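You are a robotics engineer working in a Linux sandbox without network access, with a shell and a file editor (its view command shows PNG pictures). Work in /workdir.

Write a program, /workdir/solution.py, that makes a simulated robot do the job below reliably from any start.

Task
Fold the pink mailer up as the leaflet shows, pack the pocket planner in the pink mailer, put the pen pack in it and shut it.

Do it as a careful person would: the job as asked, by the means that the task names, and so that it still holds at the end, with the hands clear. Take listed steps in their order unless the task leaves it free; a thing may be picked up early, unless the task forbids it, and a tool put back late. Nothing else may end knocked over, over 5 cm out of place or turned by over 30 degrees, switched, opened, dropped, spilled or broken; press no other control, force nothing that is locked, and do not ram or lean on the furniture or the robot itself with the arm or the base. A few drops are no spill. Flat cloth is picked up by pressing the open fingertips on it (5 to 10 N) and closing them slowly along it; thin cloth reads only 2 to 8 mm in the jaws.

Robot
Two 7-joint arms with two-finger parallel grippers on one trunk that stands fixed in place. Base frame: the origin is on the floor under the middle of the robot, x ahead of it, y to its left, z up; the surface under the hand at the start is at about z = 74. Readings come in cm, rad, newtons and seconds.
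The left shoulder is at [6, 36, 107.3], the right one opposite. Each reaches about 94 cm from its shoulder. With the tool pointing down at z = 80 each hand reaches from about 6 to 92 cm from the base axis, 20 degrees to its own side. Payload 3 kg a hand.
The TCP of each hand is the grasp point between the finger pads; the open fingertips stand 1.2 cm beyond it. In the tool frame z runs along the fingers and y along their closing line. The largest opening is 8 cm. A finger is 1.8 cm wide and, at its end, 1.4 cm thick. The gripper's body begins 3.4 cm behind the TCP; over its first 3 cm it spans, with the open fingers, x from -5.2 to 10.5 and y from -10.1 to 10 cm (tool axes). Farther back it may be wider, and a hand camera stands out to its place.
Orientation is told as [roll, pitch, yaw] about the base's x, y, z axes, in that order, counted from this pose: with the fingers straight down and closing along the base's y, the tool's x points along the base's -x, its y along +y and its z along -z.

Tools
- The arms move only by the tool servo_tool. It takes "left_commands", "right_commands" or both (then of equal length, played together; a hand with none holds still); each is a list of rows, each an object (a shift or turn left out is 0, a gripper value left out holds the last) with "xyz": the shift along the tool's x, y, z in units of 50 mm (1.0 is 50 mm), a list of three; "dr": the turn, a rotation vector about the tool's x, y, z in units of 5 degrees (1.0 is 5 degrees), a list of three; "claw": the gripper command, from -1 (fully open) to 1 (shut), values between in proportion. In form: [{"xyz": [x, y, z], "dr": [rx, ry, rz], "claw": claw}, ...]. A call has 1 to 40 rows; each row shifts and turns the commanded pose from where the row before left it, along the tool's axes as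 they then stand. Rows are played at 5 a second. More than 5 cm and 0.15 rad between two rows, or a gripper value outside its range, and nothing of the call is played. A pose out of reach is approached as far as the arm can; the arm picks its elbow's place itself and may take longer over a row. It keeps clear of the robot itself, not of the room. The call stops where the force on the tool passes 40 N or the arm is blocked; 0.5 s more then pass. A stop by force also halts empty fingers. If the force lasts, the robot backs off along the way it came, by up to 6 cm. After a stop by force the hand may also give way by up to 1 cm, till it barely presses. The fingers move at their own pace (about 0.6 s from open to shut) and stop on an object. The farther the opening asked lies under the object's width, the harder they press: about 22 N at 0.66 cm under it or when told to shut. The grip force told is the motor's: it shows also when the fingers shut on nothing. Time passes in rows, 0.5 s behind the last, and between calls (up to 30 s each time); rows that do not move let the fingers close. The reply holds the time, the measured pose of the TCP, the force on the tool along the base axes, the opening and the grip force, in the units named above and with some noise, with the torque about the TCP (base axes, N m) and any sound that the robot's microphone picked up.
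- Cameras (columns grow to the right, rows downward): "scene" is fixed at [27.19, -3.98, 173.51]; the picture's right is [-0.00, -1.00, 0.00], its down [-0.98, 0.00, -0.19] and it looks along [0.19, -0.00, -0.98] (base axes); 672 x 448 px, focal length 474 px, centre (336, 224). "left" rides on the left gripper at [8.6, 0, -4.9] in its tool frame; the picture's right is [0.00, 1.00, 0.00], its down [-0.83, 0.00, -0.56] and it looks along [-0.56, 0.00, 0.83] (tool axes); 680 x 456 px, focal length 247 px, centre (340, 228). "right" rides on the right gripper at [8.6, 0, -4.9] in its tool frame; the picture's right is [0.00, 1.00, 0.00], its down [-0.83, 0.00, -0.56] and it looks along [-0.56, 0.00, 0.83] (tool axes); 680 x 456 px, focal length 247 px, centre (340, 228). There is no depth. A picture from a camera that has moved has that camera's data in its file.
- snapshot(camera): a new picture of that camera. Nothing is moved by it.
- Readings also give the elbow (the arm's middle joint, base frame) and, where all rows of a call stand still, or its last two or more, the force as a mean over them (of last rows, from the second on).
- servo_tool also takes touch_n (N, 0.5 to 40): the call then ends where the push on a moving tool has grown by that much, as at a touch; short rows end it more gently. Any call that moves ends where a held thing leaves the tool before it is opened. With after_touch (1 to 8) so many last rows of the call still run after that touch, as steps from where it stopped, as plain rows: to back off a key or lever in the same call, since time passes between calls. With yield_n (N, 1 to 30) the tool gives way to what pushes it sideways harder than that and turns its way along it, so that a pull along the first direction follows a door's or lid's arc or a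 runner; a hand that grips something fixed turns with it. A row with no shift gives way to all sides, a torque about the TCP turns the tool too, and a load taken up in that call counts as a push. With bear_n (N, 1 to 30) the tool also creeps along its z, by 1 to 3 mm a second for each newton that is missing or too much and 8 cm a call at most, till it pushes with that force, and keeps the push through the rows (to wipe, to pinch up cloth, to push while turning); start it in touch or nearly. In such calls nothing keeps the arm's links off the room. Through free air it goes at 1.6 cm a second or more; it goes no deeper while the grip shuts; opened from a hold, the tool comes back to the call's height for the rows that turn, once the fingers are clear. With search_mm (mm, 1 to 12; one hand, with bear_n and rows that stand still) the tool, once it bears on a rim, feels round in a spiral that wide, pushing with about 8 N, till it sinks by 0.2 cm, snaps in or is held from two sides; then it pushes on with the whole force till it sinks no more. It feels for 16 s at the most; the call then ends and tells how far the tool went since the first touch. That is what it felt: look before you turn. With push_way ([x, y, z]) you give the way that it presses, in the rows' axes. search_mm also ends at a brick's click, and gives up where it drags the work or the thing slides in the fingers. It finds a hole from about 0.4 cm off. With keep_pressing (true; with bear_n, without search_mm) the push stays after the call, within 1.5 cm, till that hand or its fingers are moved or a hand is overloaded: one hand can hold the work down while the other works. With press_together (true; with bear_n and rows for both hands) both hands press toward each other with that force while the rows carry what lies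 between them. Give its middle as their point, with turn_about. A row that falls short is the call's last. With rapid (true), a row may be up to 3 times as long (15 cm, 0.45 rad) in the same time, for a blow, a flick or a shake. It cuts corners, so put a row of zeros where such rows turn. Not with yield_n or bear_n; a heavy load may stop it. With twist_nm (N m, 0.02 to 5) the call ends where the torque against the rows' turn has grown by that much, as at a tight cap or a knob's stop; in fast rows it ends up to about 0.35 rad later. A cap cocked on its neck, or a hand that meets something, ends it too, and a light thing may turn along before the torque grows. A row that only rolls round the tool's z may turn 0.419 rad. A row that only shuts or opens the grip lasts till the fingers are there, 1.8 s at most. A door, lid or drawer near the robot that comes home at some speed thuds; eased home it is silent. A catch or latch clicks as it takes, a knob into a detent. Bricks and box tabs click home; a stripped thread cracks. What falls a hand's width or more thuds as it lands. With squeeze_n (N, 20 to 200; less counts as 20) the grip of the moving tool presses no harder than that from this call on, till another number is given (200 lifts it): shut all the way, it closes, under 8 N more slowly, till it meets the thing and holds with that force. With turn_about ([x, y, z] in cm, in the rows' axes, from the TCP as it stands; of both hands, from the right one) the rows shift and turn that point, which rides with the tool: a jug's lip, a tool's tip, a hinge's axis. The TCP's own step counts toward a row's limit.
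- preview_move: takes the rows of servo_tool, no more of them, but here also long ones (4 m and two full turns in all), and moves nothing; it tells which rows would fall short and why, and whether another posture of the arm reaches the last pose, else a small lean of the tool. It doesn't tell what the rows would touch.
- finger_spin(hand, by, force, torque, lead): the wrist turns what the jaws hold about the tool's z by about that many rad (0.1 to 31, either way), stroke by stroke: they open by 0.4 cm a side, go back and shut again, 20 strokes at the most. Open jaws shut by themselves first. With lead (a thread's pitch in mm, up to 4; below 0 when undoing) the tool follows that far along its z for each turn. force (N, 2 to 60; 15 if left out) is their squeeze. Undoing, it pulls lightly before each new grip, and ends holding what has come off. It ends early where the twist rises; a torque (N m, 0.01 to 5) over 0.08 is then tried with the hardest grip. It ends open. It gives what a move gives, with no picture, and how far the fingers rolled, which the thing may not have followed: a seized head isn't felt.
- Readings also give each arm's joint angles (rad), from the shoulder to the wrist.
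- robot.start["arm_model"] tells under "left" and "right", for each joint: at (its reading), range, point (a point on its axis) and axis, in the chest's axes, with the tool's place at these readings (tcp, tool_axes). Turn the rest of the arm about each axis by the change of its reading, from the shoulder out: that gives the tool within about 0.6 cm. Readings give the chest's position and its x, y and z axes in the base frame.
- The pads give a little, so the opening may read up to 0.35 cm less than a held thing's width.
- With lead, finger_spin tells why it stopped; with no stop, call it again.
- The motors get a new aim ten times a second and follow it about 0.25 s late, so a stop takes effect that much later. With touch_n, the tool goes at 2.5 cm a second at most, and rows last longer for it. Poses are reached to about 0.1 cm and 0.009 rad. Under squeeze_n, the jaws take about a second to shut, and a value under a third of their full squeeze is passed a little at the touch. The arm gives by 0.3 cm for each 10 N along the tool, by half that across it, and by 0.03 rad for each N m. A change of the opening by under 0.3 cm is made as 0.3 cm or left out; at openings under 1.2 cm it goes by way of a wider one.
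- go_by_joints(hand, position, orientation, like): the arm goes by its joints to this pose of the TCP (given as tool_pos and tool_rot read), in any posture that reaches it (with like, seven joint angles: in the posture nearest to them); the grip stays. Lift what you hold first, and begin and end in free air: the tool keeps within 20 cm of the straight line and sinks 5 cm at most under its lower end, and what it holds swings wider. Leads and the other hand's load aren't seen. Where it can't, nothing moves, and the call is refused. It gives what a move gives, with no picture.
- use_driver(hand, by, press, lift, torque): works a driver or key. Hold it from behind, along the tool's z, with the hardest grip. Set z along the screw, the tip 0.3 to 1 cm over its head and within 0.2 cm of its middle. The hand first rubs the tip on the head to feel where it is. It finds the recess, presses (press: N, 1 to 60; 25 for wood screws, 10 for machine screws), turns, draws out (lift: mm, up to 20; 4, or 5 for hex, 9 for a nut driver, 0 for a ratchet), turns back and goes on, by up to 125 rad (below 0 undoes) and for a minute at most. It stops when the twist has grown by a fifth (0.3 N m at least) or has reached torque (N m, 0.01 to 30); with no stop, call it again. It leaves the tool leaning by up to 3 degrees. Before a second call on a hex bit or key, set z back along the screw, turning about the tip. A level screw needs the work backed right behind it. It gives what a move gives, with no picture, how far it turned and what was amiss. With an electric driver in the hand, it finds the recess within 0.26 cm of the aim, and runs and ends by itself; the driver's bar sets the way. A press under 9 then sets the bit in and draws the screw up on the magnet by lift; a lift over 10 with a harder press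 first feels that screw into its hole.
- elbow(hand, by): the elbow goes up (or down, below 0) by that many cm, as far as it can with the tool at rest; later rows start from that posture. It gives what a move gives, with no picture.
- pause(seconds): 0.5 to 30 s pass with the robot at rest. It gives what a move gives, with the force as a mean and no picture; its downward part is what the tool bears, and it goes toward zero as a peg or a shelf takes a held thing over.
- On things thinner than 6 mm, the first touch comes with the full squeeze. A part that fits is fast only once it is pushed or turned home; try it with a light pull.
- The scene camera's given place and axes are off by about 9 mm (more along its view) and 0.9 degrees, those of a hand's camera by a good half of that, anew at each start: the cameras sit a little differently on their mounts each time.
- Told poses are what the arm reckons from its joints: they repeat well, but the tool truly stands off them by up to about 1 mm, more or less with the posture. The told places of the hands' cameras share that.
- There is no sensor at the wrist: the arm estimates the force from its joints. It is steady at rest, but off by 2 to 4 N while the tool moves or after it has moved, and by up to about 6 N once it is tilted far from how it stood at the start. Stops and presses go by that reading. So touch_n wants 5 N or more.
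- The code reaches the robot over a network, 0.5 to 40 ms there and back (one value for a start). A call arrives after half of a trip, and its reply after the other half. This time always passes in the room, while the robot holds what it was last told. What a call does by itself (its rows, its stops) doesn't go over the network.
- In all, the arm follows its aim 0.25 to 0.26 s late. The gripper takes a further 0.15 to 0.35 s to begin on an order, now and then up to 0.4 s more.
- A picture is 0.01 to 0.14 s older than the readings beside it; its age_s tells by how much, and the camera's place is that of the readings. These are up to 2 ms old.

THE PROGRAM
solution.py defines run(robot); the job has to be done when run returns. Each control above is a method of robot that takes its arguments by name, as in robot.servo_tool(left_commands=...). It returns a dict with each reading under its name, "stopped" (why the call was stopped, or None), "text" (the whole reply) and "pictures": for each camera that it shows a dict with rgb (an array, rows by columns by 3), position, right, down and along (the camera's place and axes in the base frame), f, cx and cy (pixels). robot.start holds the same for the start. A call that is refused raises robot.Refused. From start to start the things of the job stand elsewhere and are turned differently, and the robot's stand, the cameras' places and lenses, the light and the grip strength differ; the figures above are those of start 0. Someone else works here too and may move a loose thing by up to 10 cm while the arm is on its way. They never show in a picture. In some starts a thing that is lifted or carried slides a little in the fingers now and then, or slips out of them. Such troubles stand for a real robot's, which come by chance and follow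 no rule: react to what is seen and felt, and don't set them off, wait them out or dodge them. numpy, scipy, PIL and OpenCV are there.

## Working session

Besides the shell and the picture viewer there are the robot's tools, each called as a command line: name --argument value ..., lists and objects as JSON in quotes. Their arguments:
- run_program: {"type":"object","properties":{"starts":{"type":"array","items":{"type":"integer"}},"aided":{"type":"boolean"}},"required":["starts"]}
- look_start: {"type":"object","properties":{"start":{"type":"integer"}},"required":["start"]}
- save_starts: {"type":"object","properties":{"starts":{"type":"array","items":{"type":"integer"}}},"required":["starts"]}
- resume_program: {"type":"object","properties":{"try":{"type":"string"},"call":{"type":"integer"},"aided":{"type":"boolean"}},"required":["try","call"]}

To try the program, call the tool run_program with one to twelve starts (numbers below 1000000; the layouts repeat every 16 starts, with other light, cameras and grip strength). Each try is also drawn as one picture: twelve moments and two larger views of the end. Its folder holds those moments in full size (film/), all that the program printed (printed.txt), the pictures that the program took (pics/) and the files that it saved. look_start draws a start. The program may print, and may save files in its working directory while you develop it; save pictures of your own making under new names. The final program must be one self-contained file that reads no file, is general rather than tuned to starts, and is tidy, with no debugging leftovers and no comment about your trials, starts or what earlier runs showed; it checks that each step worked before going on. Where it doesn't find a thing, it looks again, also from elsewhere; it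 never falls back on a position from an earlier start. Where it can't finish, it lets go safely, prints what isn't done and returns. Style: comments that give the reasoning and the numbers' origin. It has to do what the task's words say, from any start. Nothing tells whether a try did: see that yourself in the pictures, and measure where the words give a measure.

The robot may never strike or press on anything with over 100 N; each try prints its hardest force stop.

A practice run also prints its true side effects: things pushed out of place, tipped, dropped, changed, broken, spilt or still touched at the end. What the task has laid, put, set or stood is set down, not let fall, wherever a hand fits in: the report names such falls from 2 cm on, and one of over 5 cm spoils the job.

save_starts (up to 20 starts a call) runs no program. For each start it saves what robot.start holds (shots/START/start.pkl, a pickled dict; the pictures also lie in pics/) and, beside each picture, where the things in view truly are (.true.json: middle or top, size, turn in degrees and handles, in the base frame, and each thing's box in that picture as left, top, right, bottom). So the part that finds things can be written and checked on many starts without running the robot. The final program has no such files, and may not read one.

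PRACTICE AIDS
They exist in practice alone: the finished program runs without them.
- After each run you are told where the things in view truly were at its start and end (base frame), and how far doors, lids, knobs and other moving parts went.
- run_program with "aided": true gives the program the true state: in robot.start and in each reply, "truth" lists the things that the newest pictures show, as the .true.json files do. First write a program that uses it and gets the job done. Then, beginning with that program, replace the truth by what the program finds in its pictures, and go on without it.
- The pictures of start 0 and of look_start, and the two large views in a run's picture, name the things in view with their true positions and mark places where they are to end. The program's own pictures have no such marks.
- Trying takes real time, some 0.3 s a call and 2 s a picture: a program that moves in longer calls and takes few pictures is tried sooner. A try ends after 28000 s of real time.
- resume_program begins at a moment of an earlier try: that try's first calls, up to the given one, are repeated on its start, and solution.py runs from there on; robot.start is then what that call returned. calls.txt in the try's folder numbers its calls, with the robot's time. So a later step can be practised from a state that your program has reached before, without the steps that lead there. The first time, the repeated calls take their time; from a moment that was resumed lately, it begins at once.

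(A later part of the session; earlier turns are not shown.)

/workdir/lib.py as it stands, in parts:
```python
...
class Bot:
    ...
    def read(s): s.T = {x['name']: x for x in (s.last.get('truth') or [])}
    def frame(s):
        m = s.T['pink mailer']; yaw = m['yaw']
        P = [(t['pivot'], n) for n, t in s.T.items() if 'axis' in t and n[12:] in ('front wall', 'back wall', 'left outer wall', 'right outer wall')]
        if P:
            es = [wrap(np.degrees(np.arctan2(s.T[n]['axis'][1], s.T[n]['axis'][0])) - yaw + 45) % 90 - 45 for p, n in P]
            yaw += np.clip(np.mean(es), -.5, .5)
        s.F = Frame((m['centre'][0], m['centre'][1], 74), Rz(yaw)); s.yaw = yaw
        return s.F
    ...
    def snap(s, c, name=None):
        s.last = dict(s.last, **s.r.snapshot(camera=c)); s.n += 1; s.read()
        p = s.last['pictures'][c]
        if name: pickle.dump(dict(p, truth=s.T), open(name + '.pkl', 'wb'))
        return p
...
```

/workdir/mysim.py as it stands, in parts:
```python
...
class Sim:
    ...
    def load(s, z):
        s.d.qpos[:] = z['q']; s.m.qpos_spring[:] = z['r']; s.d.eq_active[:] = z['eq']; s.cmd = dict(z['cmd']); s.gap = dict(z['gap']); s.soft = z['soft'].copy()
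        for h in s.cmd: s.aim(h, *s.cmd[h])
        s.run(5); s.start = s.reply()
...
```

View /workdir/runs/027_start1/film.png

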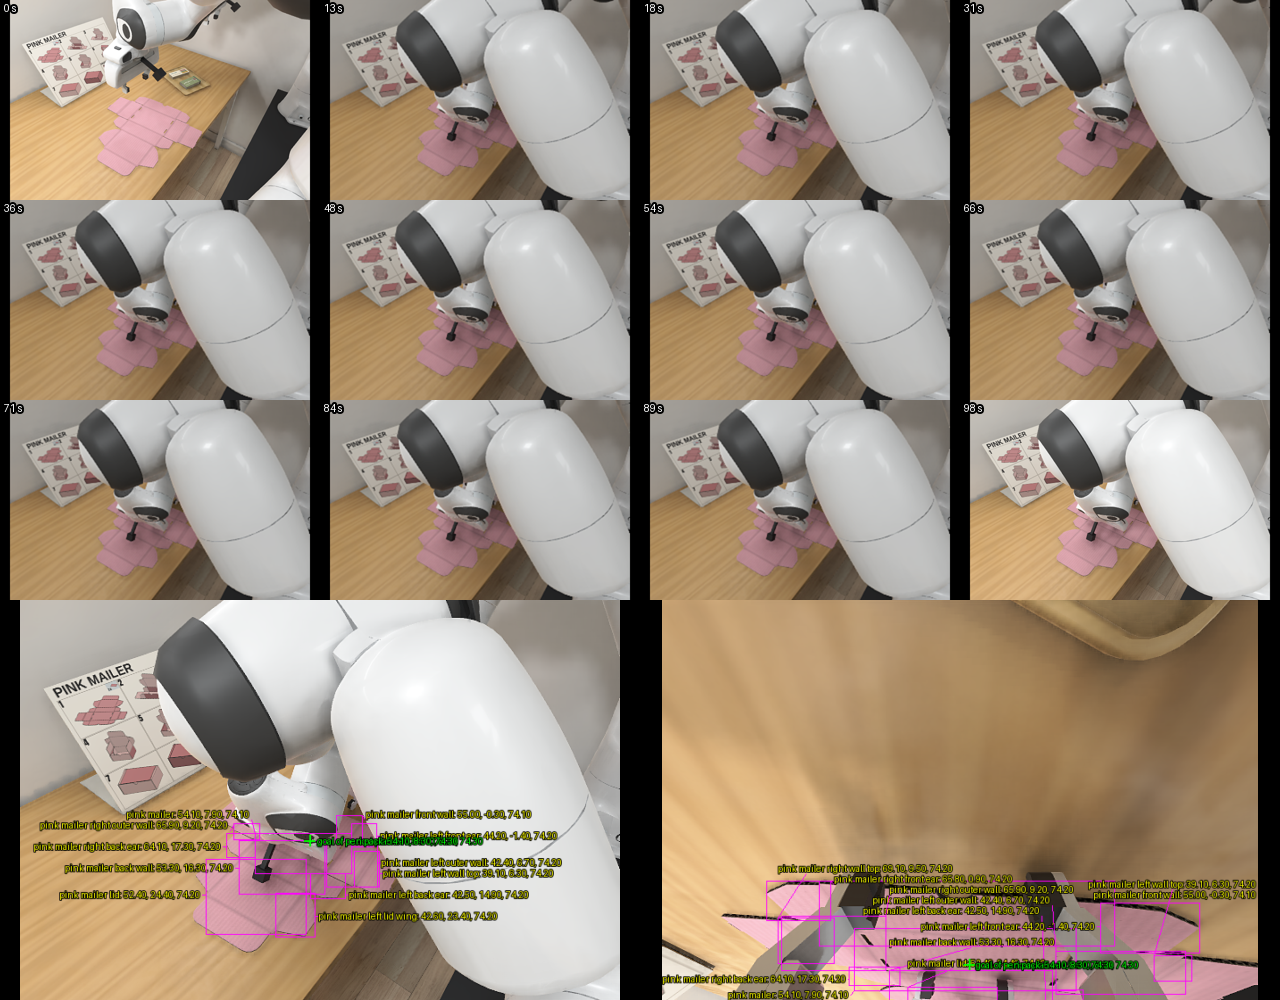

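```bash
cd /workdir; ls; cat lib.py; cat runs/023_start1/solution.py | sed -n '/^def press/,$p'
```

```text
e1.py
e10.py
e2.py
e3.py
e4.py
e5.py
e6.py
e7.py
e8.py
e9.py
last.sh
lib.py
lib0.py
lib1.py
mysim.py
pics
runs
s1.pkl
shots
solution.py
st1.py
start0
t1.py
v
import numpy as np, cv2, pickle
from scipy.spatial.transform import Rotation as Rot
np.set_printoptions(precision=2, suppress=True, linewidth=200)
R0 = np.diag([-1., 1., -1.])
def Rx(d): return Rot.from_euler('x', d, degrees=True).as_matrix()
def Ry(d): return Rot.from_euler('y', d, degrees=True).as_matrix()
def Rz(d): return Rot.from_euler('z', d, degrees=True).as_matrix()
def V(*a): return np.array(a, float)
def sd(a): return np.sin(np.radians(a))
def cd(a): return np.cos(np.radians(a))
def wrap(a): return (a + 180) % 360 - 180
def span(a, b, step): return np.linspace(a, b, int(np.ceil(abs(b - a) / step - 1e-9)) + 1)
CAM = V(8.6, 0, -4.9)
TIP = 1.23
H = ('left', 'right')
SH = {'front wall': 'F', 'back wall': 'B', 'lid': 'L', 'tuck flap': 'T', 'left front ear': 'lf', 'right front ear': 'rf', 'left back ear': 'lb', 'right back ear': 'rb',
      'left outer wall': 'lO', 'left wall top': 'lT', 'left inner wall': 'lI', 'right outer wall': 'rO', 'right wall top': 'rT', 'right inner wall': 'rI', 'left lid wing': 'lW', 'right lid wing': 'rW'}
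def ori(az, lean=0, lean_az=None):
    """camera (tool x) toward azimuth az; the hand leans by lean toward azimuth lean_az"""
    if lean_az is None: lean_az = az
    return Rz(lean_az) @ Ry(lean) @ Rz(-lean_az) @ Rz(az - 180) @ R0
class Frame:
    def __init__(s, o, M): s.o = np.array(o, float); s.M = M
    def sub(s, o=(0, 0, 0), turn=0): return Frame(s.pt(o), s.M @ Rz(turn))
    def mirror(s, side): return Frame(s.o, s.M @ np.diag([side, 1., 1.]))
    def pt(s, p): return s.o + s.M @ np.array(p, float)
    def local(s, p): return s.M.T @ (np.array(p, float) - s.o)
    def __call__(s, p, R, gap=None, pt=(0, 0, 0)):
        """waypoint that puts the tool point pt (from the tip centre) at p"""
        tcp = s.pt(np.array(p, float) - R @ (np.array(pt, float) + V(0, 0, TIP)))
        return (tcp, s.M @ R @ np.diag([1, np.sign(np.linalg.det(s.M)), 1]), gap)
class Bot:
    def __init__(s, robot):
        s.r = robot; s.last = robot.start; s.cmd = {}; s.n = 0; s.T = {}; s.F = Frame((0, 0, 74), np.eye(3))
        for h in H: s.sync(h)
        s.read()
    def read(s): s.T = {x['name']: x for x in (s.last.get('truth') or [])}
    def frame(s):
        m = s.T['pink mailer']; yaw = m['yaw']
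        P = [(t['pivot'], n) for n, t in s.T.items() if 'axis' in t and n[12:] in ('front wall', 'back wall', 'left outer wall', 'right outer wall')]
        if P:
            es = [wrap(np.degrees(np.arctan2(s.T[n]['axis'][1], s.T[n]['axis'][0])) - yaw + 45) % 90 - 45 for p, n in P]
            yaw += np.clip(np.mean(es), -.5, .5)
        s.F = Frame((m['centre'][0], m['centre'][1], 74), Rz(yaw)); s.yaw = yaw
        return s.F
    def sync(s, h): s.cmd[h] = s.pose(h)
    def pose(s, h): return np.array(s.last[h + '_tool_pos'], float), Rot.from_euler('xyz', s.last[h + '_tool_rot']).as_matrix() @ R0
    def tip(s, h):
        p, R = s.pose(h); return p + TIP * R[:, 2]
    def force(s, h): return np.array(s.last[h + '_wrist_force'])
    def go(s, moves, step=4.0, turn=0.13, say=None, hold=0, **kw):
        W = {h: list(w) for h, w in moves.items()}
        K = max(len(w) for w in W.values())
        for h in W: W[h] += [W[h][-1]] * (K - len(W[h]))
        rows = {h: [] for h in W}; ends = {h: [] for h in W}; cur = {h: s.cmd[h] for h in W}
        for k in range(K):
            rv = {h: Rot.from_matrix(cur[h][1].T @ W[h][k][1]).as_rotvec() for h in W}
            n = max(1, int(np.ceil(max(max(np.linalg.norm(W[h][k][0] - cur[h][0]) / step, np.linalg.norm(rv[h]) / turn) for h in W) - 1e-6)))
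            for h in W:
                p, R = cur[h]; d = (W[h][k][0] - p) / n
                for i in range(n):
                    row = {'xyz': list(R.T @ d / 5), 'dr': list(np.degrees(rv[h] / n) / 5)}
                    if W[h][k][2] is not None: row['claw'] = float(1 - W[h][k][2] / 4)
                    rows[h].append(row); R = R @ Rot.from_rotvec(rv[h] / n).as_matrix(); p = p + d
                    ends[h].append((p, R))
                cur[h] = (p, R)
        for h in W:
            rows[h] += [{}] * hold; ends[h] += [ends[h][-1]] * hold
        N = len(rows[h]); notes = []
        for i in range(0, N, 40):
            s.last = s.r.servo_tool(**{h + '_commands': rows[h][i:i + 40] for h in W}, **kw); s.n += 1
            for h in W: s.cmd[h] = ends[h][min(N, i + 40) - 1]
            notes += [l for l in s.last['text'].split('\n') if l and not any(k in l.split(':')[0] for k in ('time_s', 'tool_pos', 'tool_rot', 'wrist_force', 'mean force', 'torque', 'finger_gap', 'grip_force', 'joint angles', 'elbow', 'chest', 'joints allow', 'stops so far', 'stopped in'))]
            if s.last['stopped']:
                print('STOP', s.last['stopped'][:90])
                for h in W: s.sync(h)
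                break
            if 'out of reach' in s.last['text']:
                for h in W: s.sync(h)
                break
        if notes: print('  NOTE', s.n, *notes)
        s.read()
        if say is not None: s.say(say)
        return s.last
    def pause(s, t): s.last = s.r.pause(seconds=t); s.n += 1; s.read()
    def ang(s): return {SH[n[12:]]: t['now'] for n, t in s.T.items() if n[12:] in SH}
    def say(s, txt=''):
        m = s.T.get('pink mailer'); a = s.ang(); f = lambda v, d=1: '[' + ' '.join('%.*f' % (d, x) for x in v) + ']'
        print('%s #%d' % (txt, s.n), *['%s%s F%s' % (h[0].upper(), f(s.F.local(s.tip(h))), f(s.F.M.T @ s.force(h), 0)) for h in H],
              '' if not m else 'M%s %.0f t%s' % (f(s.F.local(m['centre'])), wrap(m['yaw'] - s.yaw), m['tilt']), ' '.join('%s=%.0f' % (k, a[k]) for k in SH.values() if k in a and abs(a[k]) > 1.5))
    def snap(s, c, name=None):
        s.last = dict(s.last, **s.r.snapshot(camera=c)); s.n += 1; s.read()
        p = s.last['pictures'][c]
        if name: pickle.dump(dict(p, truth=s.T), open(name + '.pkl', 'wb'))
        return p
    def overview(s):
        s.frame(); c = s.F.pt((0, 5, 0))
        s.go({'left': [(c + V(2, 0, 26), Ry(30) @ R0, 8)], 'right': [(V(45, -40, 105), R0, 8)]})
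        s.snap('left'); s.frame(); print('panels', len(s.ang()))
def press(b, h, F, p, az, lean, gap, force=20, lean_az=None, high=8):
    R = ori(az, lean, lean_az); p = V(p[0], p[1], BOARD + .9 * abs(sd(lean)))
    b.go({h: [F(p + V(0, 0, high), R, gap), F(p + V(0, 0, .8), R)]})
    b.go({h: [F(p - V(0, 0, force / 25), R)]}, step=.4)
def release(b, h, up=8):
    p, R = b.cmd[h]
    b.go({h: [(p + V(0, 0, 1.5), R, None), (p + V(0, 0, up), R, None)]}, step=2)
def lift_edge(b, h, E, r, lean=12, bite=.4, top=55, say=None):
    """E: origin on the hinge, the panel reaches out along -y to r. Ends with the panel at 50 degrees on the finger."""
    g = 6.5; w = g / 2 + .7
    A = V(-.9, -w, 0); B = V(-.9, w, 0)
    def P(x, a, rr): return V(x, -rr * cd(a), rr * sd(a))
    def Q(lean, roll, yaw): return Rz(yaw) @ Ry(-roll) @ ori(-90, lean)
    def finger(pt): 
        p, R = b.pose(h); return E.local(p + R @ (pt + V(0, 0, TIP)))
    R = Q(-lean, -4, 6); rr = r - bite; out = P(w, 0, r + .6)
    b.go({h: [E(out + V(0, 0, 3), R, g, A), E(out + V(0, 0, .5), R, g, A)]})
    b.go({h: [E(out + V(0, 0, -.1), R, g, A), E(P(w, 0, rr) + V(0, 0, -.05), R, g, A)]}, step=.25, say=say)
    b.go({h: [E(P(w, 8 * t, rr), Q(-lean, -4 + 5 * t, 6), g, A) for t in (.25, .5, .75, 1)]}, say=say)
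    at = finger(A); sag = V(0, 0, rr * sd(8) - at[2])
    edge = np.hypot(at[1], at[2]) - .18
    if say is not None: print(' edge %.2f' % (edge - r), end='')
    a1 = np.degrees(.95 / r); roll = 4
    rr = edge - bite + .1
    b.go({h: [E(P(w, a1, rr) + sag, Q(-lean, roll, y), g, A) for y in (6, 3, 1, -1)]}, say=say)
    way = []
    for a in span(a1, top, 2.5):
        u = np.interp(a, [30, 50], [1, 0])
        way.append(E(P(-w, a, rr - .15 + np.interp(a, [25, 45], [0, bite - .1])) + sag * u, Q(np.interp(a, [20, 55], [-lean, 40]), roll * u, np.interp(a, [a1, a1 + 6], [-2, -6]) * u), g, B - V(0, 0, .55)))
    b.go({h: way}, turn=.09, say=say)
def wall_way(E, a0, a1, r=4.8):
    way = []
    for a in span(a0, a1, 5):
        way.append(E(V(0, -r * cd(a) - .15 * sd(a), .15 + r * sd(a) - .15 * cd(a)), ori(-90, 40), None, FRONT))
    return way
def front_wall(b, F):
    E = F.sub((0, -5.4, 0))
    press(b, 'left', F, (0, 2.5), 90, 22, 6, 25)
    lift_edge(b, 'right', E, 5.75)
    b.go({'right': wall_way(E, 60, 136)}, say='over')
    b.pause(10)
    b.go({'right': wall_way(E, 131, 70) + [E((0, -5, 8), ori(-90, 20))]}, say='front')
    release(b, 'left')
def tuck_up(b, F):
    press(b, 'right', F, (0, 15), -90, 22, 6, 25)
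    E = F.sub((0, 21.78, 0), 180)
    lift_edge(b, 'left', E, 5.3)
    b.go({'left': wall_way(E, 60, 145, 4.3)}, say='over'); b.pause(6)
    b.go({'left': wall_way(E, 140, 70, 4.3) + [E((0, -6, 8), ori(-90, 20))]}, say='tuck')
    release(b, 'right')
def tail(F, B, L, phi, gap=None, out=0, ext=0):
    P = V(0, 5.4 + 5.9 * cd(B) + (10.48 + ext) * cd(B + L), .145 + 5.9 * sd(B) + (10.48 + ext) * sd(B + L))
    return F(P + (2.3 + out) * V(0, cd(phi), sd(phi)), Rx(phi - 90) @ ori(180), gap)
def tail_way(F, keys, ext=0):
    way = []
    for a, c in zip(keys, keys[1:]):
        a, c = V(*a), V(*c)
        way += [tail(F, *(a + (c - a) * t), ext=ext) for t in span(0, 1, 6 / np.abs(c - a).max())[1:]]
    return way
def back_wall(b, F):
    press(b, 'right', F, (0, -2.3), -90, 8, 6, 25, high=12)
    b.go({'left': [tail(F, 0, 0, 82, 5, 6), tail(F, 0, 0, 82, 5)]})
    b.go({'left': [tail(F, 0, 0, 82, 0)]}, hold=3, say='pinch')
    K = [(0, 0, 82), (2, -2, 60), (20, -28, 60), (45, -55, 60), (90, -85, 60), (134, -100, 65)]
    for k in zip(K, K[1:]):
        b.go({'left': tail_way(F, k)}, say=str(k[1]))
    b.pause(10)
    b.go({'left': tail_way(F, [(134, -100, 65), (82, -58, 55)])}, say='relax')
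    b.go({'left': [tail(F, 82, -58, 55, 5)]}, hold=2)
    b.go({'left': [tail(F, 82, -58, 55, 5, 7)]}, say='back')
    release(b, 'right', 12)
def run(robot):
    b = Bot(robot); b.overview(); F = b.frame()
    b.go({'left': [F((0, 10, 15), ori(90))], 'right': [F((0, -20, 15), ori(-90))]})
    press(b, 'left', F, (0, 2.5), 90, 22, 6, 25)
    keep = b.say
    b.say = lambda t: print(' a%.0f' % b.ang()['F'], end='')
    for lean, bite, dy, dyaw in ((12, .4, 0, 0), (12, .4, -.2, 0), (12, .4, .3, 0), (12, .4, 0, 2), (12, .4, 0, -2), (12, .4, -.3, 1)):
        F = b.frame(); E = F.sub((0, -5.4 + dy, 0), dyaw)
        print('\n', lean, bite, dy, dyaw, end='')
        lift_edge(b, 'right', E, 5.75, lean, bite, 15, say='')
        p, R = b.cmd['right']; b.go({'right': [(p + F.M @ V(0, -2, 0), R, None)]})
    b.say = keep; print(); release(b, 'left'); F = b.frame()
    front_wall(b, F)
    b.go({'left': [F((0, 30, 15), ori(90))], 'right': [F((0, 10, 15), ori(-90))]})
    tuck_up(b, b.frame())
    b.go({'right': [F((0, 5, 15), ori(-90))]})
    back_wall(b, b.frame())
```

View /workdir/start0/pics/000_scene.png

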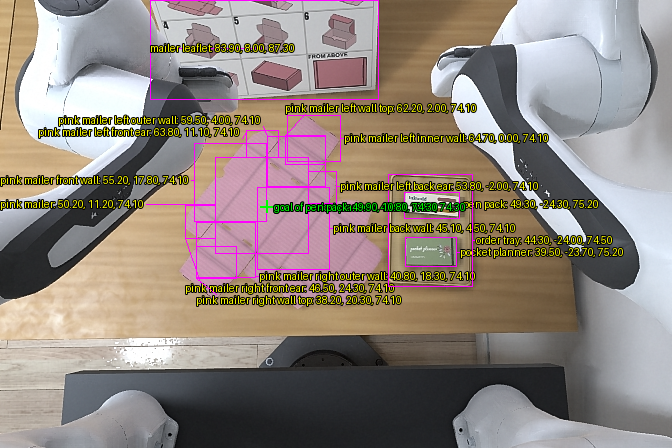

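```bash
cd /workdir; cat mysim.py; cat t1.py; cat last.sh; python -c "
import json
d=json.load(open('shots/1/pics/000_scene.true.json'))
t=d if isinstance(d,list) else d.get('things',d)
for x in t[:40]:
    if any(k in x['name'] for k in ('lid','planner')) or x['name']=='pink mailer': print(x)
"
```

```text
"""Own rough stand-in (floating hands, hinged blank) for planning; calibrated from practice runs."""
import numpy as np, mujoco, cv2
from scipy.spatial.transform import Rotation as Rot
from scipy.spatial import ConvexHull
R0 = np.diag([-1., 1., -1.]); T = .29
def mir(p): return [(-x, y) for x, y in p]
def sym(p): return p + mir(p)[::-1]
ear = lambda s: [(8.48, s*5.65), (13.02, s*5.65), (13.42, s*6.05), (13.42, s*9.37), (11.02, s*10.8), (8.48, s*10.97)]
PAN = {'floor': (None, (0, 0), None, sym([(8.82, -5.4), (8.82, 5.4)]), 0),
  'front wall': ('floor', (0, -5.4), (-1, 0), sym([(8.48, -5.4), (8.48, -11.15)]), 17),
  'back wall': ('floor', (0, 5.4), (1, 0), sym([(8.48, 5.4), (8.48, 11.3)]), 17),
  'lid': ('back wall', (0, 11.3), (1, 0), sym([(7.67, 11.3), (7.67, 21.78)]), 15.3),
  'tuck flap': ('lid', (0, 21.78), (1, 0), sym([(7.25, 21.78), (7.25, 24.9), (7, 26), (6.2, 26.8), (5.1, 27.08)]), 14.5)}
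for s, n in ((1, 'right'), (-1, 'left')):
    m = (lambda p: p) if s > 0 else mir
    PAN[n + ' front ear'] = ('front wall', (s*8.48, -8.4), (0, -s), m(ear(-1)), 5.4)
    PAN[n + ' back ear'] = ('back wall', (s*8.48, 8.4), (0, -s), m(ear(1)), 5.4)
    PAN[n + ' outer wall'] = ('floor', (s*8.82, 0), (0, -s), m([(8.82, -5.49), (14.72, -5.49), (14.72, 5.49), (8.82, 5.49)]), 10.8)
    PAN[n + ' wall top'] = (n + ' outer wall', (s*14.72, 0), (0, -s), m([(14.72, -5.03), (15.39, -5.03), (15.39, 5.03), (14.72, 5.03)]), 10)
    PAN[n + ' inner wall'] = (n + ' wall top', (s*15.39, 0), (0, -s), m([(15.39, -5.03), (21.07, -4.77), (21.07, 4.77), (15.39, 5.03)]), 10)
    PAN[n + ' lid wing'] = ('lid', (s*7.67, 16.4), (0, -s), m([(7.67, 11.6), (8.8, 11.87), (9.7, 12.41), (10.6, 13.32), (12.68, 15.95), (12.68, 19.4), (7.67, 21.13)]), 9.6)
def box(x0, x1, y0, y1, h0, h1): return [(x, y, 1.23 - h) for x in (x0, x1) for y in (y0, y1) for h in (h0, h1)]
def cyl(r, h0, h1): return [(r*np.cos(a), r*np.sin(a), 1.23 - h) for a in np.arange(12)*np.pi/6 for h in (h0, h1)]
cube = (np.array([(x, y, z) for x in (-1.4, 1.4) for y in (-1.4, 1.4) for z in (-1.4, 1.4)]) @ Rot.from_euler('y', -34, degrees=True).as_matrix().T + (9.4, 0, -6.1)).tolist()
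HAND = {'body': box(-1.9, 1.9, -9.3, 9.3, 4.6, 4.7) + box(-2.1, 2.1, -10.2, 10.2, 5.6, 11) + box(-3.15, 3.15, -3, 3, 12.5, 13.8), 'box': box(-5.2, -2, -1.8, 1.8, 5.7, 9.4), 'cam': cube,
        'rod': box(8, 8.8, -.5, .5, 7.8, 8.6) + box(2.5, 3.3, -.5, .5, 10.8, 11.6), 'wrist': cyl(4.6, 13.8, 30)}
FING = {'tip': box(-.9, .9, 0, 1.4, 0, 1.9), 'mid': box(-.9, .9, .3, 1.4, 1.6, 1.9) + box(-1.05, 1.05, 1.2, 2.65, 3.15, 5)}
def s_(v): return ' '.join('%.6f' % x for x in np.ravel(v))
class Refused(Exception): pass
class Sim:
    Refused = Refused
    def __init__(s, c=(54, 8), yaw=0, ang={}, mu=.35, muf=1., k=.2, items=None, latch=True):
        s.mesh = {}; assets = []; s.k = k; s.latch = latch
        def geom(name, v, extra):
            v = np.array(v, float); s.mesh[name] = v
            assets.append(f'<mesh name="{name}" vertex="{s_(v/100)}"/>')
            return f'<geom name="{name}" type="mesh" mesh="{name}" {extra}/>'
        def body(n):
            par, pv, ax, poly, L = PAN[n]
            v = [(x - pv[0], y - pv[1], z) for x, y in poly for z in (-T/2, T/2)]
            if par is None: x = f'<body name="{n}" pos="{c[0]/100} {c[1]/100} {.74 + T/200}" euler="0 0 {yaw}"><freejoint name="floor"/>'
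            else:
                pp = PAN[par][1]; kk = k*L/17
                lim = '-30 100' if 'top' in n or 'inner' in n else '-150 178'
                x = f'<body name="{n}" pos="{(pv[0]-pp[0])/100} {(pv[1]-pp[1])/100} 0"><joint name="{n}" axis="{ax[0]} {ax[1]} 0" stiffness="{kk}" damping="{kk*.03}" armature="3e-5" range="{lim}"/>'
            return x + geom(n, v, f'density="170" friction="{mu}"') + ''.join(body(q) for q in PAN if PAN[q][0] == n) + '</body>'
        x = body('floor'); act = ''
        for h in ('left', 'right'):
            x += f'<body name="{h}" gravcomp="1"><inertial pos="0 0 0" mass="2" diaginertia=".02 .02 .02"/>' + ''.join(f'<joint name="{h}{i}" type="slide" axis="{s_(np.eye(3)[i])}" stiffness="{(4500,4500,2600)[i]}" damping="250"/>' for i in range(3))
            x += f'<joint name="{h}b" type="ball" stiffness="33" damping="2"/>' + ''.join(geom(f'{h}:{n}', v, 'friction=".5"') for n, v in HAND.items())
            for sg in (1, -1):
                x += f'<body name="{h}f{sg}" gravcomp="1"><inertial pos="0 0 0" mass=".1" diaginertia="1e-4 1e-4 1e-4"/><joint name="{h}f{sg}" type="slide" axis="0 {sg} 0" range="0 .04" damping="150" armature=".5"/>'
                x += ''.join(geom(f'{h}:{n}{sg}', np.array(v)*(1, sg, 1), f'friction="{muf}"') for n, v in FING.items()) + '</body>'
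                act += f'<position name="{h}f{sg}" joint="{h}f{sg}" kp="6600" forcerange="-22 22"/>'
            x += '</body>'
        s.items = items or {}
        for n, (p, sz, yw, ms) in s.items.items():
            x += f'<body name="{n}" pos="{s_(np.array(p)/100)}" euler="0 0 {yw}"><freejoint name="{n}"/>' + geom(n, [(a*sz[0]/2, b*sz[1]/2, d*sz[2]/2) for a in (-1, 1) for b in (-1, 1) for d in (-1, 1)], f'mass="{ms}" friction="{mu}"') + '</body>'
        eq = ''.join(f'<joint joint1="{h}f1" joint2="{h}f-1" solref=".005 1"/>' for h in ('left', 'right'))
        eq += ''.join(f'<connect name="{n}" body1="{n} inner wall" body2="floor" anchor="{sg*.059} 0 0" active="false" solref=".01 1"/>' for sg, n in ((1, 'right'), (-1, 'left')))
        ex = ''.join(f'<exclude body1="{h}f1" body2="{h}f-1"/>' for h in ('left', 'right')) + ''.join(f'<exclude body1="{n} inner wall" body2="{n} outer wall"/>' for n in ('left', 'right'))
        xml = f'''<mujoco><option timestep=".002" integrator="implicitfast" cone="elliptic" impratio="10" noslip_iterations="3"><flag multiccd="enable"/></option><default><geom solref=".005 1" solimp=".97 .995 .001"/></default><asset>{"".join(assets)}</asset>
        <worldbody><geom name="table" type="plane" size="2 2 .1" pos="0 0 .74" friction="{mu}"/>{x}</worldbody><actuator>{act}</actuator><equality>{eq}</equality><contact>{ex}</contact></mujoco>'''
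        s.m = m = mujoco.MjModel.from_xml_string(xml); s.d = d = mujoco.MjData(m)
        for sg, n in ((1, 'right'), (-1, 'left')): m.eq_data[m.equality(n).id, 3:6] = (sg*.0815, 0, 0)
        s.J = [n for n in PAN if n != 'floor']; s.qa = np.array([m.joint(n).qposadr[0] for n in s.J]); s.soft = np.ones(len(s.J))
        for n, a in ang.items():
            a, r = a if isinstance(a, tuple) else (a, a)
            i = m.joint(n).qposadr[0]; d.qpos[i] = np.radians(a); m.qpos_spring[i] = np.radians(r)
        s.cmd = {'left': (np.array([55., 30, 105]), R0), 'right': (np.array([55., -25, 105]), R0)}; s.gap = {'left': 8., 'right': 8.}
        s.log = []; s.touch = {}; s.fmax = 0
        for h in s.cmd: s.place(h, *s.cmd[h], 8)
        s.run(20); s.start = s.reply()
    def place(s, h, p, R, gap):
        s.cmd[h] = (p, R); s.gap[h] = gap; s.aim(h, p, R); i = s.m.joint(h + '0').qposadr[0]
        s.d.qpos[i:i+7] = s.m.qpos_spring[i:i+7]; s.d.qpos[i+7:i+9] = gap/200; mujoco.mj_forward(s.m, s.d)
    def aim(s, h, p, R):
        i = s.m.joint(h + '0').qposadr[0]; s.m.qpos_spring[i:i+3] = p/100; s.m.qpos_spring[i+3:i+7] = Rot.from_matrix(R).as_quat(scalar_first=True)
        for sg in (1, -1): s.d.actuator(f'{h}f{sg}').ctrl = (s.gap[h] - (.7 if s.gap[h] < .05 else 0))/200
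    def run(s, n):
        m, d = s.m, s.d
        for _ in range(n):
            mujoco.mj_step(m, d, 10)
            q = np.degrees(d.qpos[s.qa]); r = np.degrees(m.qpos_spring[s.qa]); e = np.maximum(15, 8 + .43*abs(q))
            s.soft += np.where(abs(q - r) > .97*e*s.soft, (.82 - s.soft)*.02/5, 0); e *= s.soft
            m.qpos_spring[s.qa] = np.radians(np.clip(r, q - e, q + e))
            if s.latch:
                for sg, nm in ((1, 'right'), (-1, 'left')):
                    b = d.body(nm + ' inner wall'); f = d.body('floor')
                    p = f.xmat.reshape(3, 3).T @ (b.xpos + b.xmat.reshape(3, 3) @ (sg*.059, 0, 0) - f.xpos)*100
                    if abs(p[0] - sg*8.15) < .25 and abs(p[2]) < .3 and not d.eq_active[m.equality(nm).id]: d.eq_active[m.equality(nm).id] = 1; print('CLICK', nm)
            if round(d.time/.02) % 5 == 0:
                f6 = np.zeros(6)
                for i in range(d.ncon):
                    g = sorted(m.geom(x).name for x in d.contact[i].geom)
                    if ':' in g[0] + g[1] and 'tip' not in g[0] + g[1] or (':' in g[0] and ':' in g[1]):
                        mujoco.mj_contactForce(m, d, i, f6); k = g[0] + '|' + g[1]; s.touch[k] = max(s.touch.get(k, 0), round(float(f6[0]), 1))
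    def force(s, h):
        i = s.m.joint(h + '0').qposadr[0]; j = s.m.joint(h + '0').dofadr[0]
        return (s.d.qpos[i:i+3] - s.m.qpos_spring[i:i+3])*(4500, 4500, 2600) + 250*s.d.qvel[j:j+3]
    def pose(s, h): b = s.d.body(h); return b.xpos*100, b.xmat.reshape(3, 3).copy()
    def reply(s, stopped=None):
        d = s.d; r = {'stopped': stopped, 'text': '', 'time_s': d.time, 'pictures': {}}
        for h in s.cmd:
            p, R = s.pose(h)
            r.update({h + '_tool_pos': list(p), h + '_tool_rot': list(Rot.from_matrix(R @ R0).as_euler('xyz')), h + '_wrist_force': list(s.force(h)), h + '_mean force': list(s.force(h)), h + '_finger_gap': float(d.joint(h + 'f1').qpos[0] + d.joint(h + 'f-1').qpos[0])*100, h + '_grip_force': abs(float(d.actuator(h + 'f1').force[0]))})
        t = [{'name': 'pink mailer ' + n, 'now': float(np.degrees(d.qpos[a]))} for n, a in zip(s.J, s.qa)]
        for n in ['floor'] + list(s.items):
            p, R = s.pose(n); t.append({'name': 'pink mailer' if n == 'floor' else n, 'centre': list(p), 'yaw': float(np.degrees(np.arctan2(R[1, 0], R[0, 0]))), 'tilt': round(float(np.degrees(np.arccos(min(1, R[2, 2])))))})
        r['truth'] = t
        if s.touch: r['text'] = 'touch ' + str(s.touch).replace(':', ' ').replace("'", ''); s.touch = {}
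        s.log.append(d.qpos.copy())
        return r
    def servo_tool(s, left_commands=None, right_commands=None, touch_n=None, **kw):
        C = {h: c for h, c in (('left', left_commands), ('right', right_commands)) if c}; f0 = {h: s.force(h) for h in C}
        for i in range(len(next(iter(C.values())))):
            st = {h: s.cmd[h] for h in C}
            n = 10 if touch_n is None else max(10, int(max(np.linalg.norm(C[h][i].get('xyz', [0]))*5 for h in C)/2.5*50))
            for j in range(1, n + 1):
                for h in C:
                    row = C[h][i]; p, R = st[h]
                    if 'claw' in row: s.gap[h] = (1 - row['claw'])*4
                    s.cmd[h] = (p + R @ np.array(row.get('xyz', [0, 0, 0]))*5*j/n, R @ Rot.from_rotvec(np.radians(row.get('dr', [0, 0, 0]))*5*j/n).as_matrix()); s.aim(h, *s.cmd[h])
                s.run(1)
                for h in s.cmd:
                    f = np.linalg.norm(s.force(h))
                    if f > 40 or (touch_n and h in C and np.linalg.norm(s.force(h) - f0[h]) > touch_n):
                        for g in (C if f <= 40 else [h]): s.cmd[g] = s.pose(g); s.aim(g, *s.cmd[g])
                        s.run(25); return s.reply('%s force in row %d (%s)' % ('limit' if f > 40 else 'touch', i + 1, h))
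        s.run(25); return s.reply()
    def pause(s, seconds): s.run(int(seconds*50)); return s.reply()
    def snapshot(s, camera): return {'pictures': {camera: {}}, 'truth': s.reply()['truth']}
    def save(s): return dict(q=s.d.qpos.copy(), r=s.m.qpos_spring.copy(), eq=s.d.eq_active.copy(), cmd=dict(s.cmd), gap=dict(s.gap), soft=s.soft.copy())
    def load(s, z):
        s.d.qpos[:] = z['q']; s.m.qpos_spring[:] = z['r']; s.d.eq_active[:] = z['eq']; s.cmd = dict(z['cmd']); s.gap = dict(z['gap']); s.soft = z['soft'].copy()
        for h in s.cmd: s.aim(h, *s.cmd[h])
        s.run(5); s.start = s.reply()
    def draw(s, q=None, az=-60, el=25, sc=9, size=(400, 300), look=(0, 2, 8), frame=None):
        d = mujoco.MjData(s.m); d.qpos[:] = s.d.qpos if q is None else q; mujoco.mj_kinematics(s.m, d)
        f = d.body('floor'); F = f.xmat.reshape(3, 3); Y = Rot.from_euler('z', np.arctan2(F[1, 0], F[0, 0])).as_matrix(); o = f.xpos*100*(1, 1, 0) + (0, 0, 74) + Y @ look
        a, e = np.radians([az, el]); w = Y @ (np.cos(a)*np.cos(e), np.sin(a)*np.cos(e), np.sin(e)); u = Y @ (-np.sin(a), np.cos(a), 0); M = np.array([u, -np.cross(w, u), w])
        im = np.full((size[1], size[0], 3), 235, np.uint8); zb = np.full(size[::-1], -1e9); X, Yy = np.meshgrid(np.arange(size[0]), np.arange(size[1]))
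        for n, v in s.mesh.items():
            b = d.body(s.m.geom(n).bodyid[0]); P = (v @ b.xmat.reshape(3, 3).T + b.xpos*100 - o) @ M.T*sc + (size[0]/2, size[1]/2, 0)
            col = np.array((230, 170, 120) if n.startswith('left:') else (130, 210, 130) if n.startswith('right:') else (60, 200, 220) if n in s.items else (170 + 5*(len(n) % 7), 120 + 9*(len(n) % 7), 245))*(.55 if 'tip' in n else 1)
            hull = ConvexHull(P)
            for tri, eq in zip(hull.simplices, hull.equations):
                if eq[2] < .02: continue
                mk = np.zeros(zb.shape, np.uint8); cv2.fillConvexPoly(mk, np.round(P[tri, :2]*8).astype(np.int32), 1, shift=3); ii = np.nonzero(mk)
                z = np.clip(-(eq[0]*X[ii] + eq[1]*Yy[ii] + eq[3])/eq[2], P[tri, 2].min(), P[tri, 2].max()); k = z > zb[ii]; ii = (ii[0][k], ii[1][k]); zb[ii] = z[k]
                im[ii] = col*(.5 + .5*abs(eq[:3] @ (.4, -.5, .77)))
        ed = (abs(np.diff(zb, axis=0, prepend=zb[:1])) > 8) | (abs(np.diff(zb, axis=1, prepend=zb[:, :1])) > 8); im[ed] = im[ed]//2
        return im
    def sheet(s, idx, name='v/a.png', views=((-60, 25),), cols=4, **kw):
        ims = [cv2.putText(s.draw(s.log[i], az, el, **kw), str(i), (5, 15), 0, .5, (0, 0, 0)) for i in idx for az, el in views]
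        ims += [ims[0]*0]*(-len(ims) % cols)
        cv2.imwrite(name, np.vstack([np.hstack(ims[i:i+cols]) for i in range(0, len(ims), cols)]))
import mysim,time,pickle
exec(open('lib.py').read()); exec(open('st1.py').read())
S=mysim.Sim(yaw=0); b=Bot(S); F=b.frame()
b.go({'left':[F((0,10,15),ori(90))],'right':[F((0,-15,15),ori(-90))]})
front_wall(b,F); n=len(S.log)
b.go({'left':[F((0,30,15),ori(90))],'right':[F((0,10,15),ori(-90))]})
tuck_up(b,b.frame())
b.go({'right':[F((0,5,15),ori(-90))]}); n=len(S.log)
back_wall(b,b.frame())
pickle.dump(S.save(),open('s1.pkl','wb'))
S.sheet(range(n+3,len(S.log)-2),size=(300,260),views=((-10,15),),sc=6,look=(0,10,12),cols=5)
#!/bin/bash
cd /workdir; d=$(ls -d runs/* | sort -V | tail -1); echo $d; cat $d/printed.txt
{'name': 'pink mailer', 'centre': [54.0, 7.7, 74.1], 'size': [17.6, 10.8, 0.3], 'yaw': 6.0, 'tilt': 0, 'foot_top_z': [74.0, 74.3], 'box': [264, 236, 372, 306]}
{'name': 'pocket planner', 'centre': [54.4, -24.8, 75.2], 'size': [10.0, 5.6, 1.7], 'yaw': -108.0, 'tilt': 0, 'foot_top_z': [74.4, 76.1], 'box': [380, 170, 428, 201]}
{'name': 'pink mailer lid', 'centre': [52.2, 24.2, 74.1], 'moves': 'turns', 'axis': [0.99, 0.11, 0.0], 'pivot': [52.8, 19.0, 74.1], 'now': -0.0, 'shut_open': [90.0, 0.0], 'box': [210, 290, 321, 374]}
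{'name': 'pink mailer left lid wing', 'centre': [42.4, 23.2, 74.1], 'handles': [[40.3, 24.0, 74.1]], 'moves': 'turns', 'axis': [-0.11, 0.99, 0.0], 'pivot': [44.6, 23.2, 74.1], 'now': 0.0, 'shut_open': [90.0, 0.0], 'box': [288, 327, 332, 377]}
{'name': 'pink mailer right lid wing', 'centre': [62.0, 25.3, 74.1], 'handles': [[63.9, 26.6, 74.1]], 'moves': 'turns', 'axis': [0.11, -0.99, 0.0], 'pivot': [59.9, 24.9, 74.1], 'now': 0.0, 'shut_open': [90.0, 0.0], 'box': [198, 289, 248, 328]}
```

```bash
cd /workdir; grep -H -E "^(front|over|tuck|back) #" runs/*/printed.txt | cut -c1-200 | tail -20; grep -l "F=[78][0-9]" runs/*/printed.txt
```

```text
runs/013_start1/printed.txt:back #5 L[-0.1  -0.57  0.74] F[-3.2  4.7 19.5] g6.0 R[-0.02 -9.35  3.21] F[ 0.5 -0.4 -2.7] g6.0 M[0.  0.  0.1] 6 t0 F=50
runs/013_start1/printed.txt:back #10 L[-0.12  7.85  5.02] F[-0.2 -1.3 -1. ] g6.0 R[ 0.01 -7.45  4.2 ] F[ 0.9 -0.2 -0.9] g6.0 M[-0.2  6.7  0.2] 6 t0 F=57
runs/014_start1/printed.txt:back #5 L[-0.1  -0.54  0.75] F[-3.1  4.7 18.5] g6.0 R[ -0.03 -10.9    2.78] F[ 1.3 -0.1 -1.7] g6.0 M[0.  0.  0.1] 6 t0 F=43
runs/014_start1/printed.txt:back #8 L[-0.12  2.84  0.71] F[-5.8  0.8 21.5] g6.0 R[-0.03 -9.28  3.17] F[ 0.2  0.4 -0.5] g6.0 M[0.  0.  0.1] 6 t0 F=57
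runs/014_start1/printed.txt:back #10 L[-0.07  2.86  0.7 ] F[-4.8  0.5 21.1] g6.0 R[-0.   -9.31  3.18] F[-0.3 -0.3 -1.1] g6.0 M[ 0.1 -0.   0.1] 6 t0 F=67
runs/014_start1/printed.txt:back #12 L[-0.06  2.86  0.69] F[-4.2  1.5 20.8] g6.0 R[-0.01 -8.63  3.64] F[ 0.8 -0.1 -0.7] g6.0 M[ 0.1 -0.   0.1] 6 t0 F=72
runs/014_start1/printed.txt:back #14 L[-0.04  2.86  0.69] F[-4.2  1.8 21.4] g6.0 R[ 0.02 -8.21  3.87] F[ 0.6  0.  -1. ] g6.0 M[ 0.1 -0.   0.1] 6 t0 F=78 lf=-6 rf=-6
runs/014_start1/printed.txt:back #16 L[-0.    2.87  0.69] F[-3.1  1.6 20.4] g6.0 R[-0.04 -7.87  4.11] F[ 1.6 -0.2 -1.3] g6.0 M[0.1 0.1 0.1] 6 t0 F=84 lf=-27 rf=-27
runs/014_start1/printed.txt:back #18 L[0.01 2.87 0.69] F[-3.   1.5 20.7] g6.0 R[-0.   -7.43  4.19] F[ 0.3 -0.5 -1.6] g6.0 M[0.1 0.1 0.1] 6 t0 F=90 lf=-35 rf=-35
runs/015_start1/printed.txt:back #5 L[-0.1  -0.57  0.75] F[-3.1  4.3 19.3] g6.0 R[ -0.02 -10.91   2.77] F[ 1.7 -0.4 -1.5] g6.0 M[0.  0.  0.1] 6 t0 F=43
runs/016_start1/printed.txt:over #10 L[0.1 2.5 0.6] F[-5 4 25] R[0.0 -2.7 3.0] F[1 -0 -1] M[0.1 0.1 0.1] -0 t0 
runs/016_start1/printed.txt:front #12 L[0.1 2.5 0.6] F[-3 2 24] R[0.0 -10.4 7.9] F[1 -0 -1] M[0.1 0.1 0.1] -0 t0 
runs/016_start1/printed.txt:over #21 L[0.0 19.0 2.2] F[-1 -1 -1] R[0.1 15.1 0.6] F[-4 -3 18] M[0.1 -0.0 0.2] -0 t0 
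runs/016_start1/printed.txt:tuck #23 L[-0.0 27.7 8.1] F[-0 -1 -2] R[0.1 15.1 0.6] F[-4 -4 19] M[0.1 0.1 0.2] -0 t0 
runs/016_start1/printed.txt:back #38 L[-0.1 21.1 17.9] F[-0 0 -3] R[0.2 -2.2 0.4] F[-3 -2 19] M[0.1 0.1 0.1] -0 t0 
runs/023_start1/printed.txt:over #50 L[0.0 2.5 0.7] F[-6 2 23] R[-0.2 -2.9 2.7] F[1 -0 -2] M[0.1 -0.0 0.1] 0 t0 
runs/023_start1/printed.txt:front #52 L[0.1 2.5 0.6] F[-5 1 22] R[-0.2 -10.6 7.7] F[0 1 0] M[0.1 -0.0 0.1] 0 t0 
runs/023_start1/printed.txt:over #62 L[-0.0 19.1 2.3] F[1 3 2] R[-0.0 14.8 0.6] F[-4 -7 23] M[0.0 0.0 0.2] -1 t0 T=144
runs/023_start1/printed.txt:tuck #64 L[-0.0 27.8 8.0] F[1 0 -1] R[-0.0 14.8 0.6] F[-4 -6 22] M[0.0 0.0 0.2] -1 t0 T=85
runs/023_start1/printed.txt:back #79 L[0.0 21.2 17.9] F[1 -1 -1] R[0.1 -2.5 0.4] F[-3 -5 26] M[0.2 -0.0 0.1] 0 t0 L=52 T=-3
runs/013_start1/printed.txt
runs/014_start1/printed.txt
runs/015_start1/printed.txt
```

```bash
cd /workdir; sed -n 10,16p runs/016_start1/calls.txt | cut -c1-150
python - <<'E'
src=open('runs/023_start1/solution.py').read()
a=src.index('def press'); b=src.index('def tuck_up')
open('st1.py','w').write(src[a:b])
print(src[src.index("s.snap('left'); s.frame(); print"):a])
E
head -3 runs/028_start1/solution.py; grep -n "^BOARD\|^FRONT" runs/023_start1/solution.py runs/028_start1/solution.py lib.py st1.py
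```

```text
10 20.6 s servo_tool
11 31.1 s pause
12 35.0 s servo_tool
13 36.6 s servo_tool
14 39.5 s servo_tool
15 41.2 s servo_tool
16 42.7 s servo_tool
s.snap('left'); s.frame(); print('panels', len(s.ang()))
BOARD = .29
FRONT = V(-.9, 0, 0)     # fingertip edge on the side away from the camera

import numpy as np, cv2, pickle
from scipy.spatial.transform import Rotation as Rot
np.set_printoptions(precision=2, suppress=True, linewidth=200)
runs/023_start1/solution.py:97:BOARD = .29
runs/023_start1/solution.py:98:FRONT = V(-.9, 0, 0)     # fingertip edge on the side away from the camera
runs/028_start1/solution.py:100:BOARD = .29
runs/028_start1/solution.py:101:FRONT = V(-.9, 0, 0)     # fingertip edge on the side away from the camera
```

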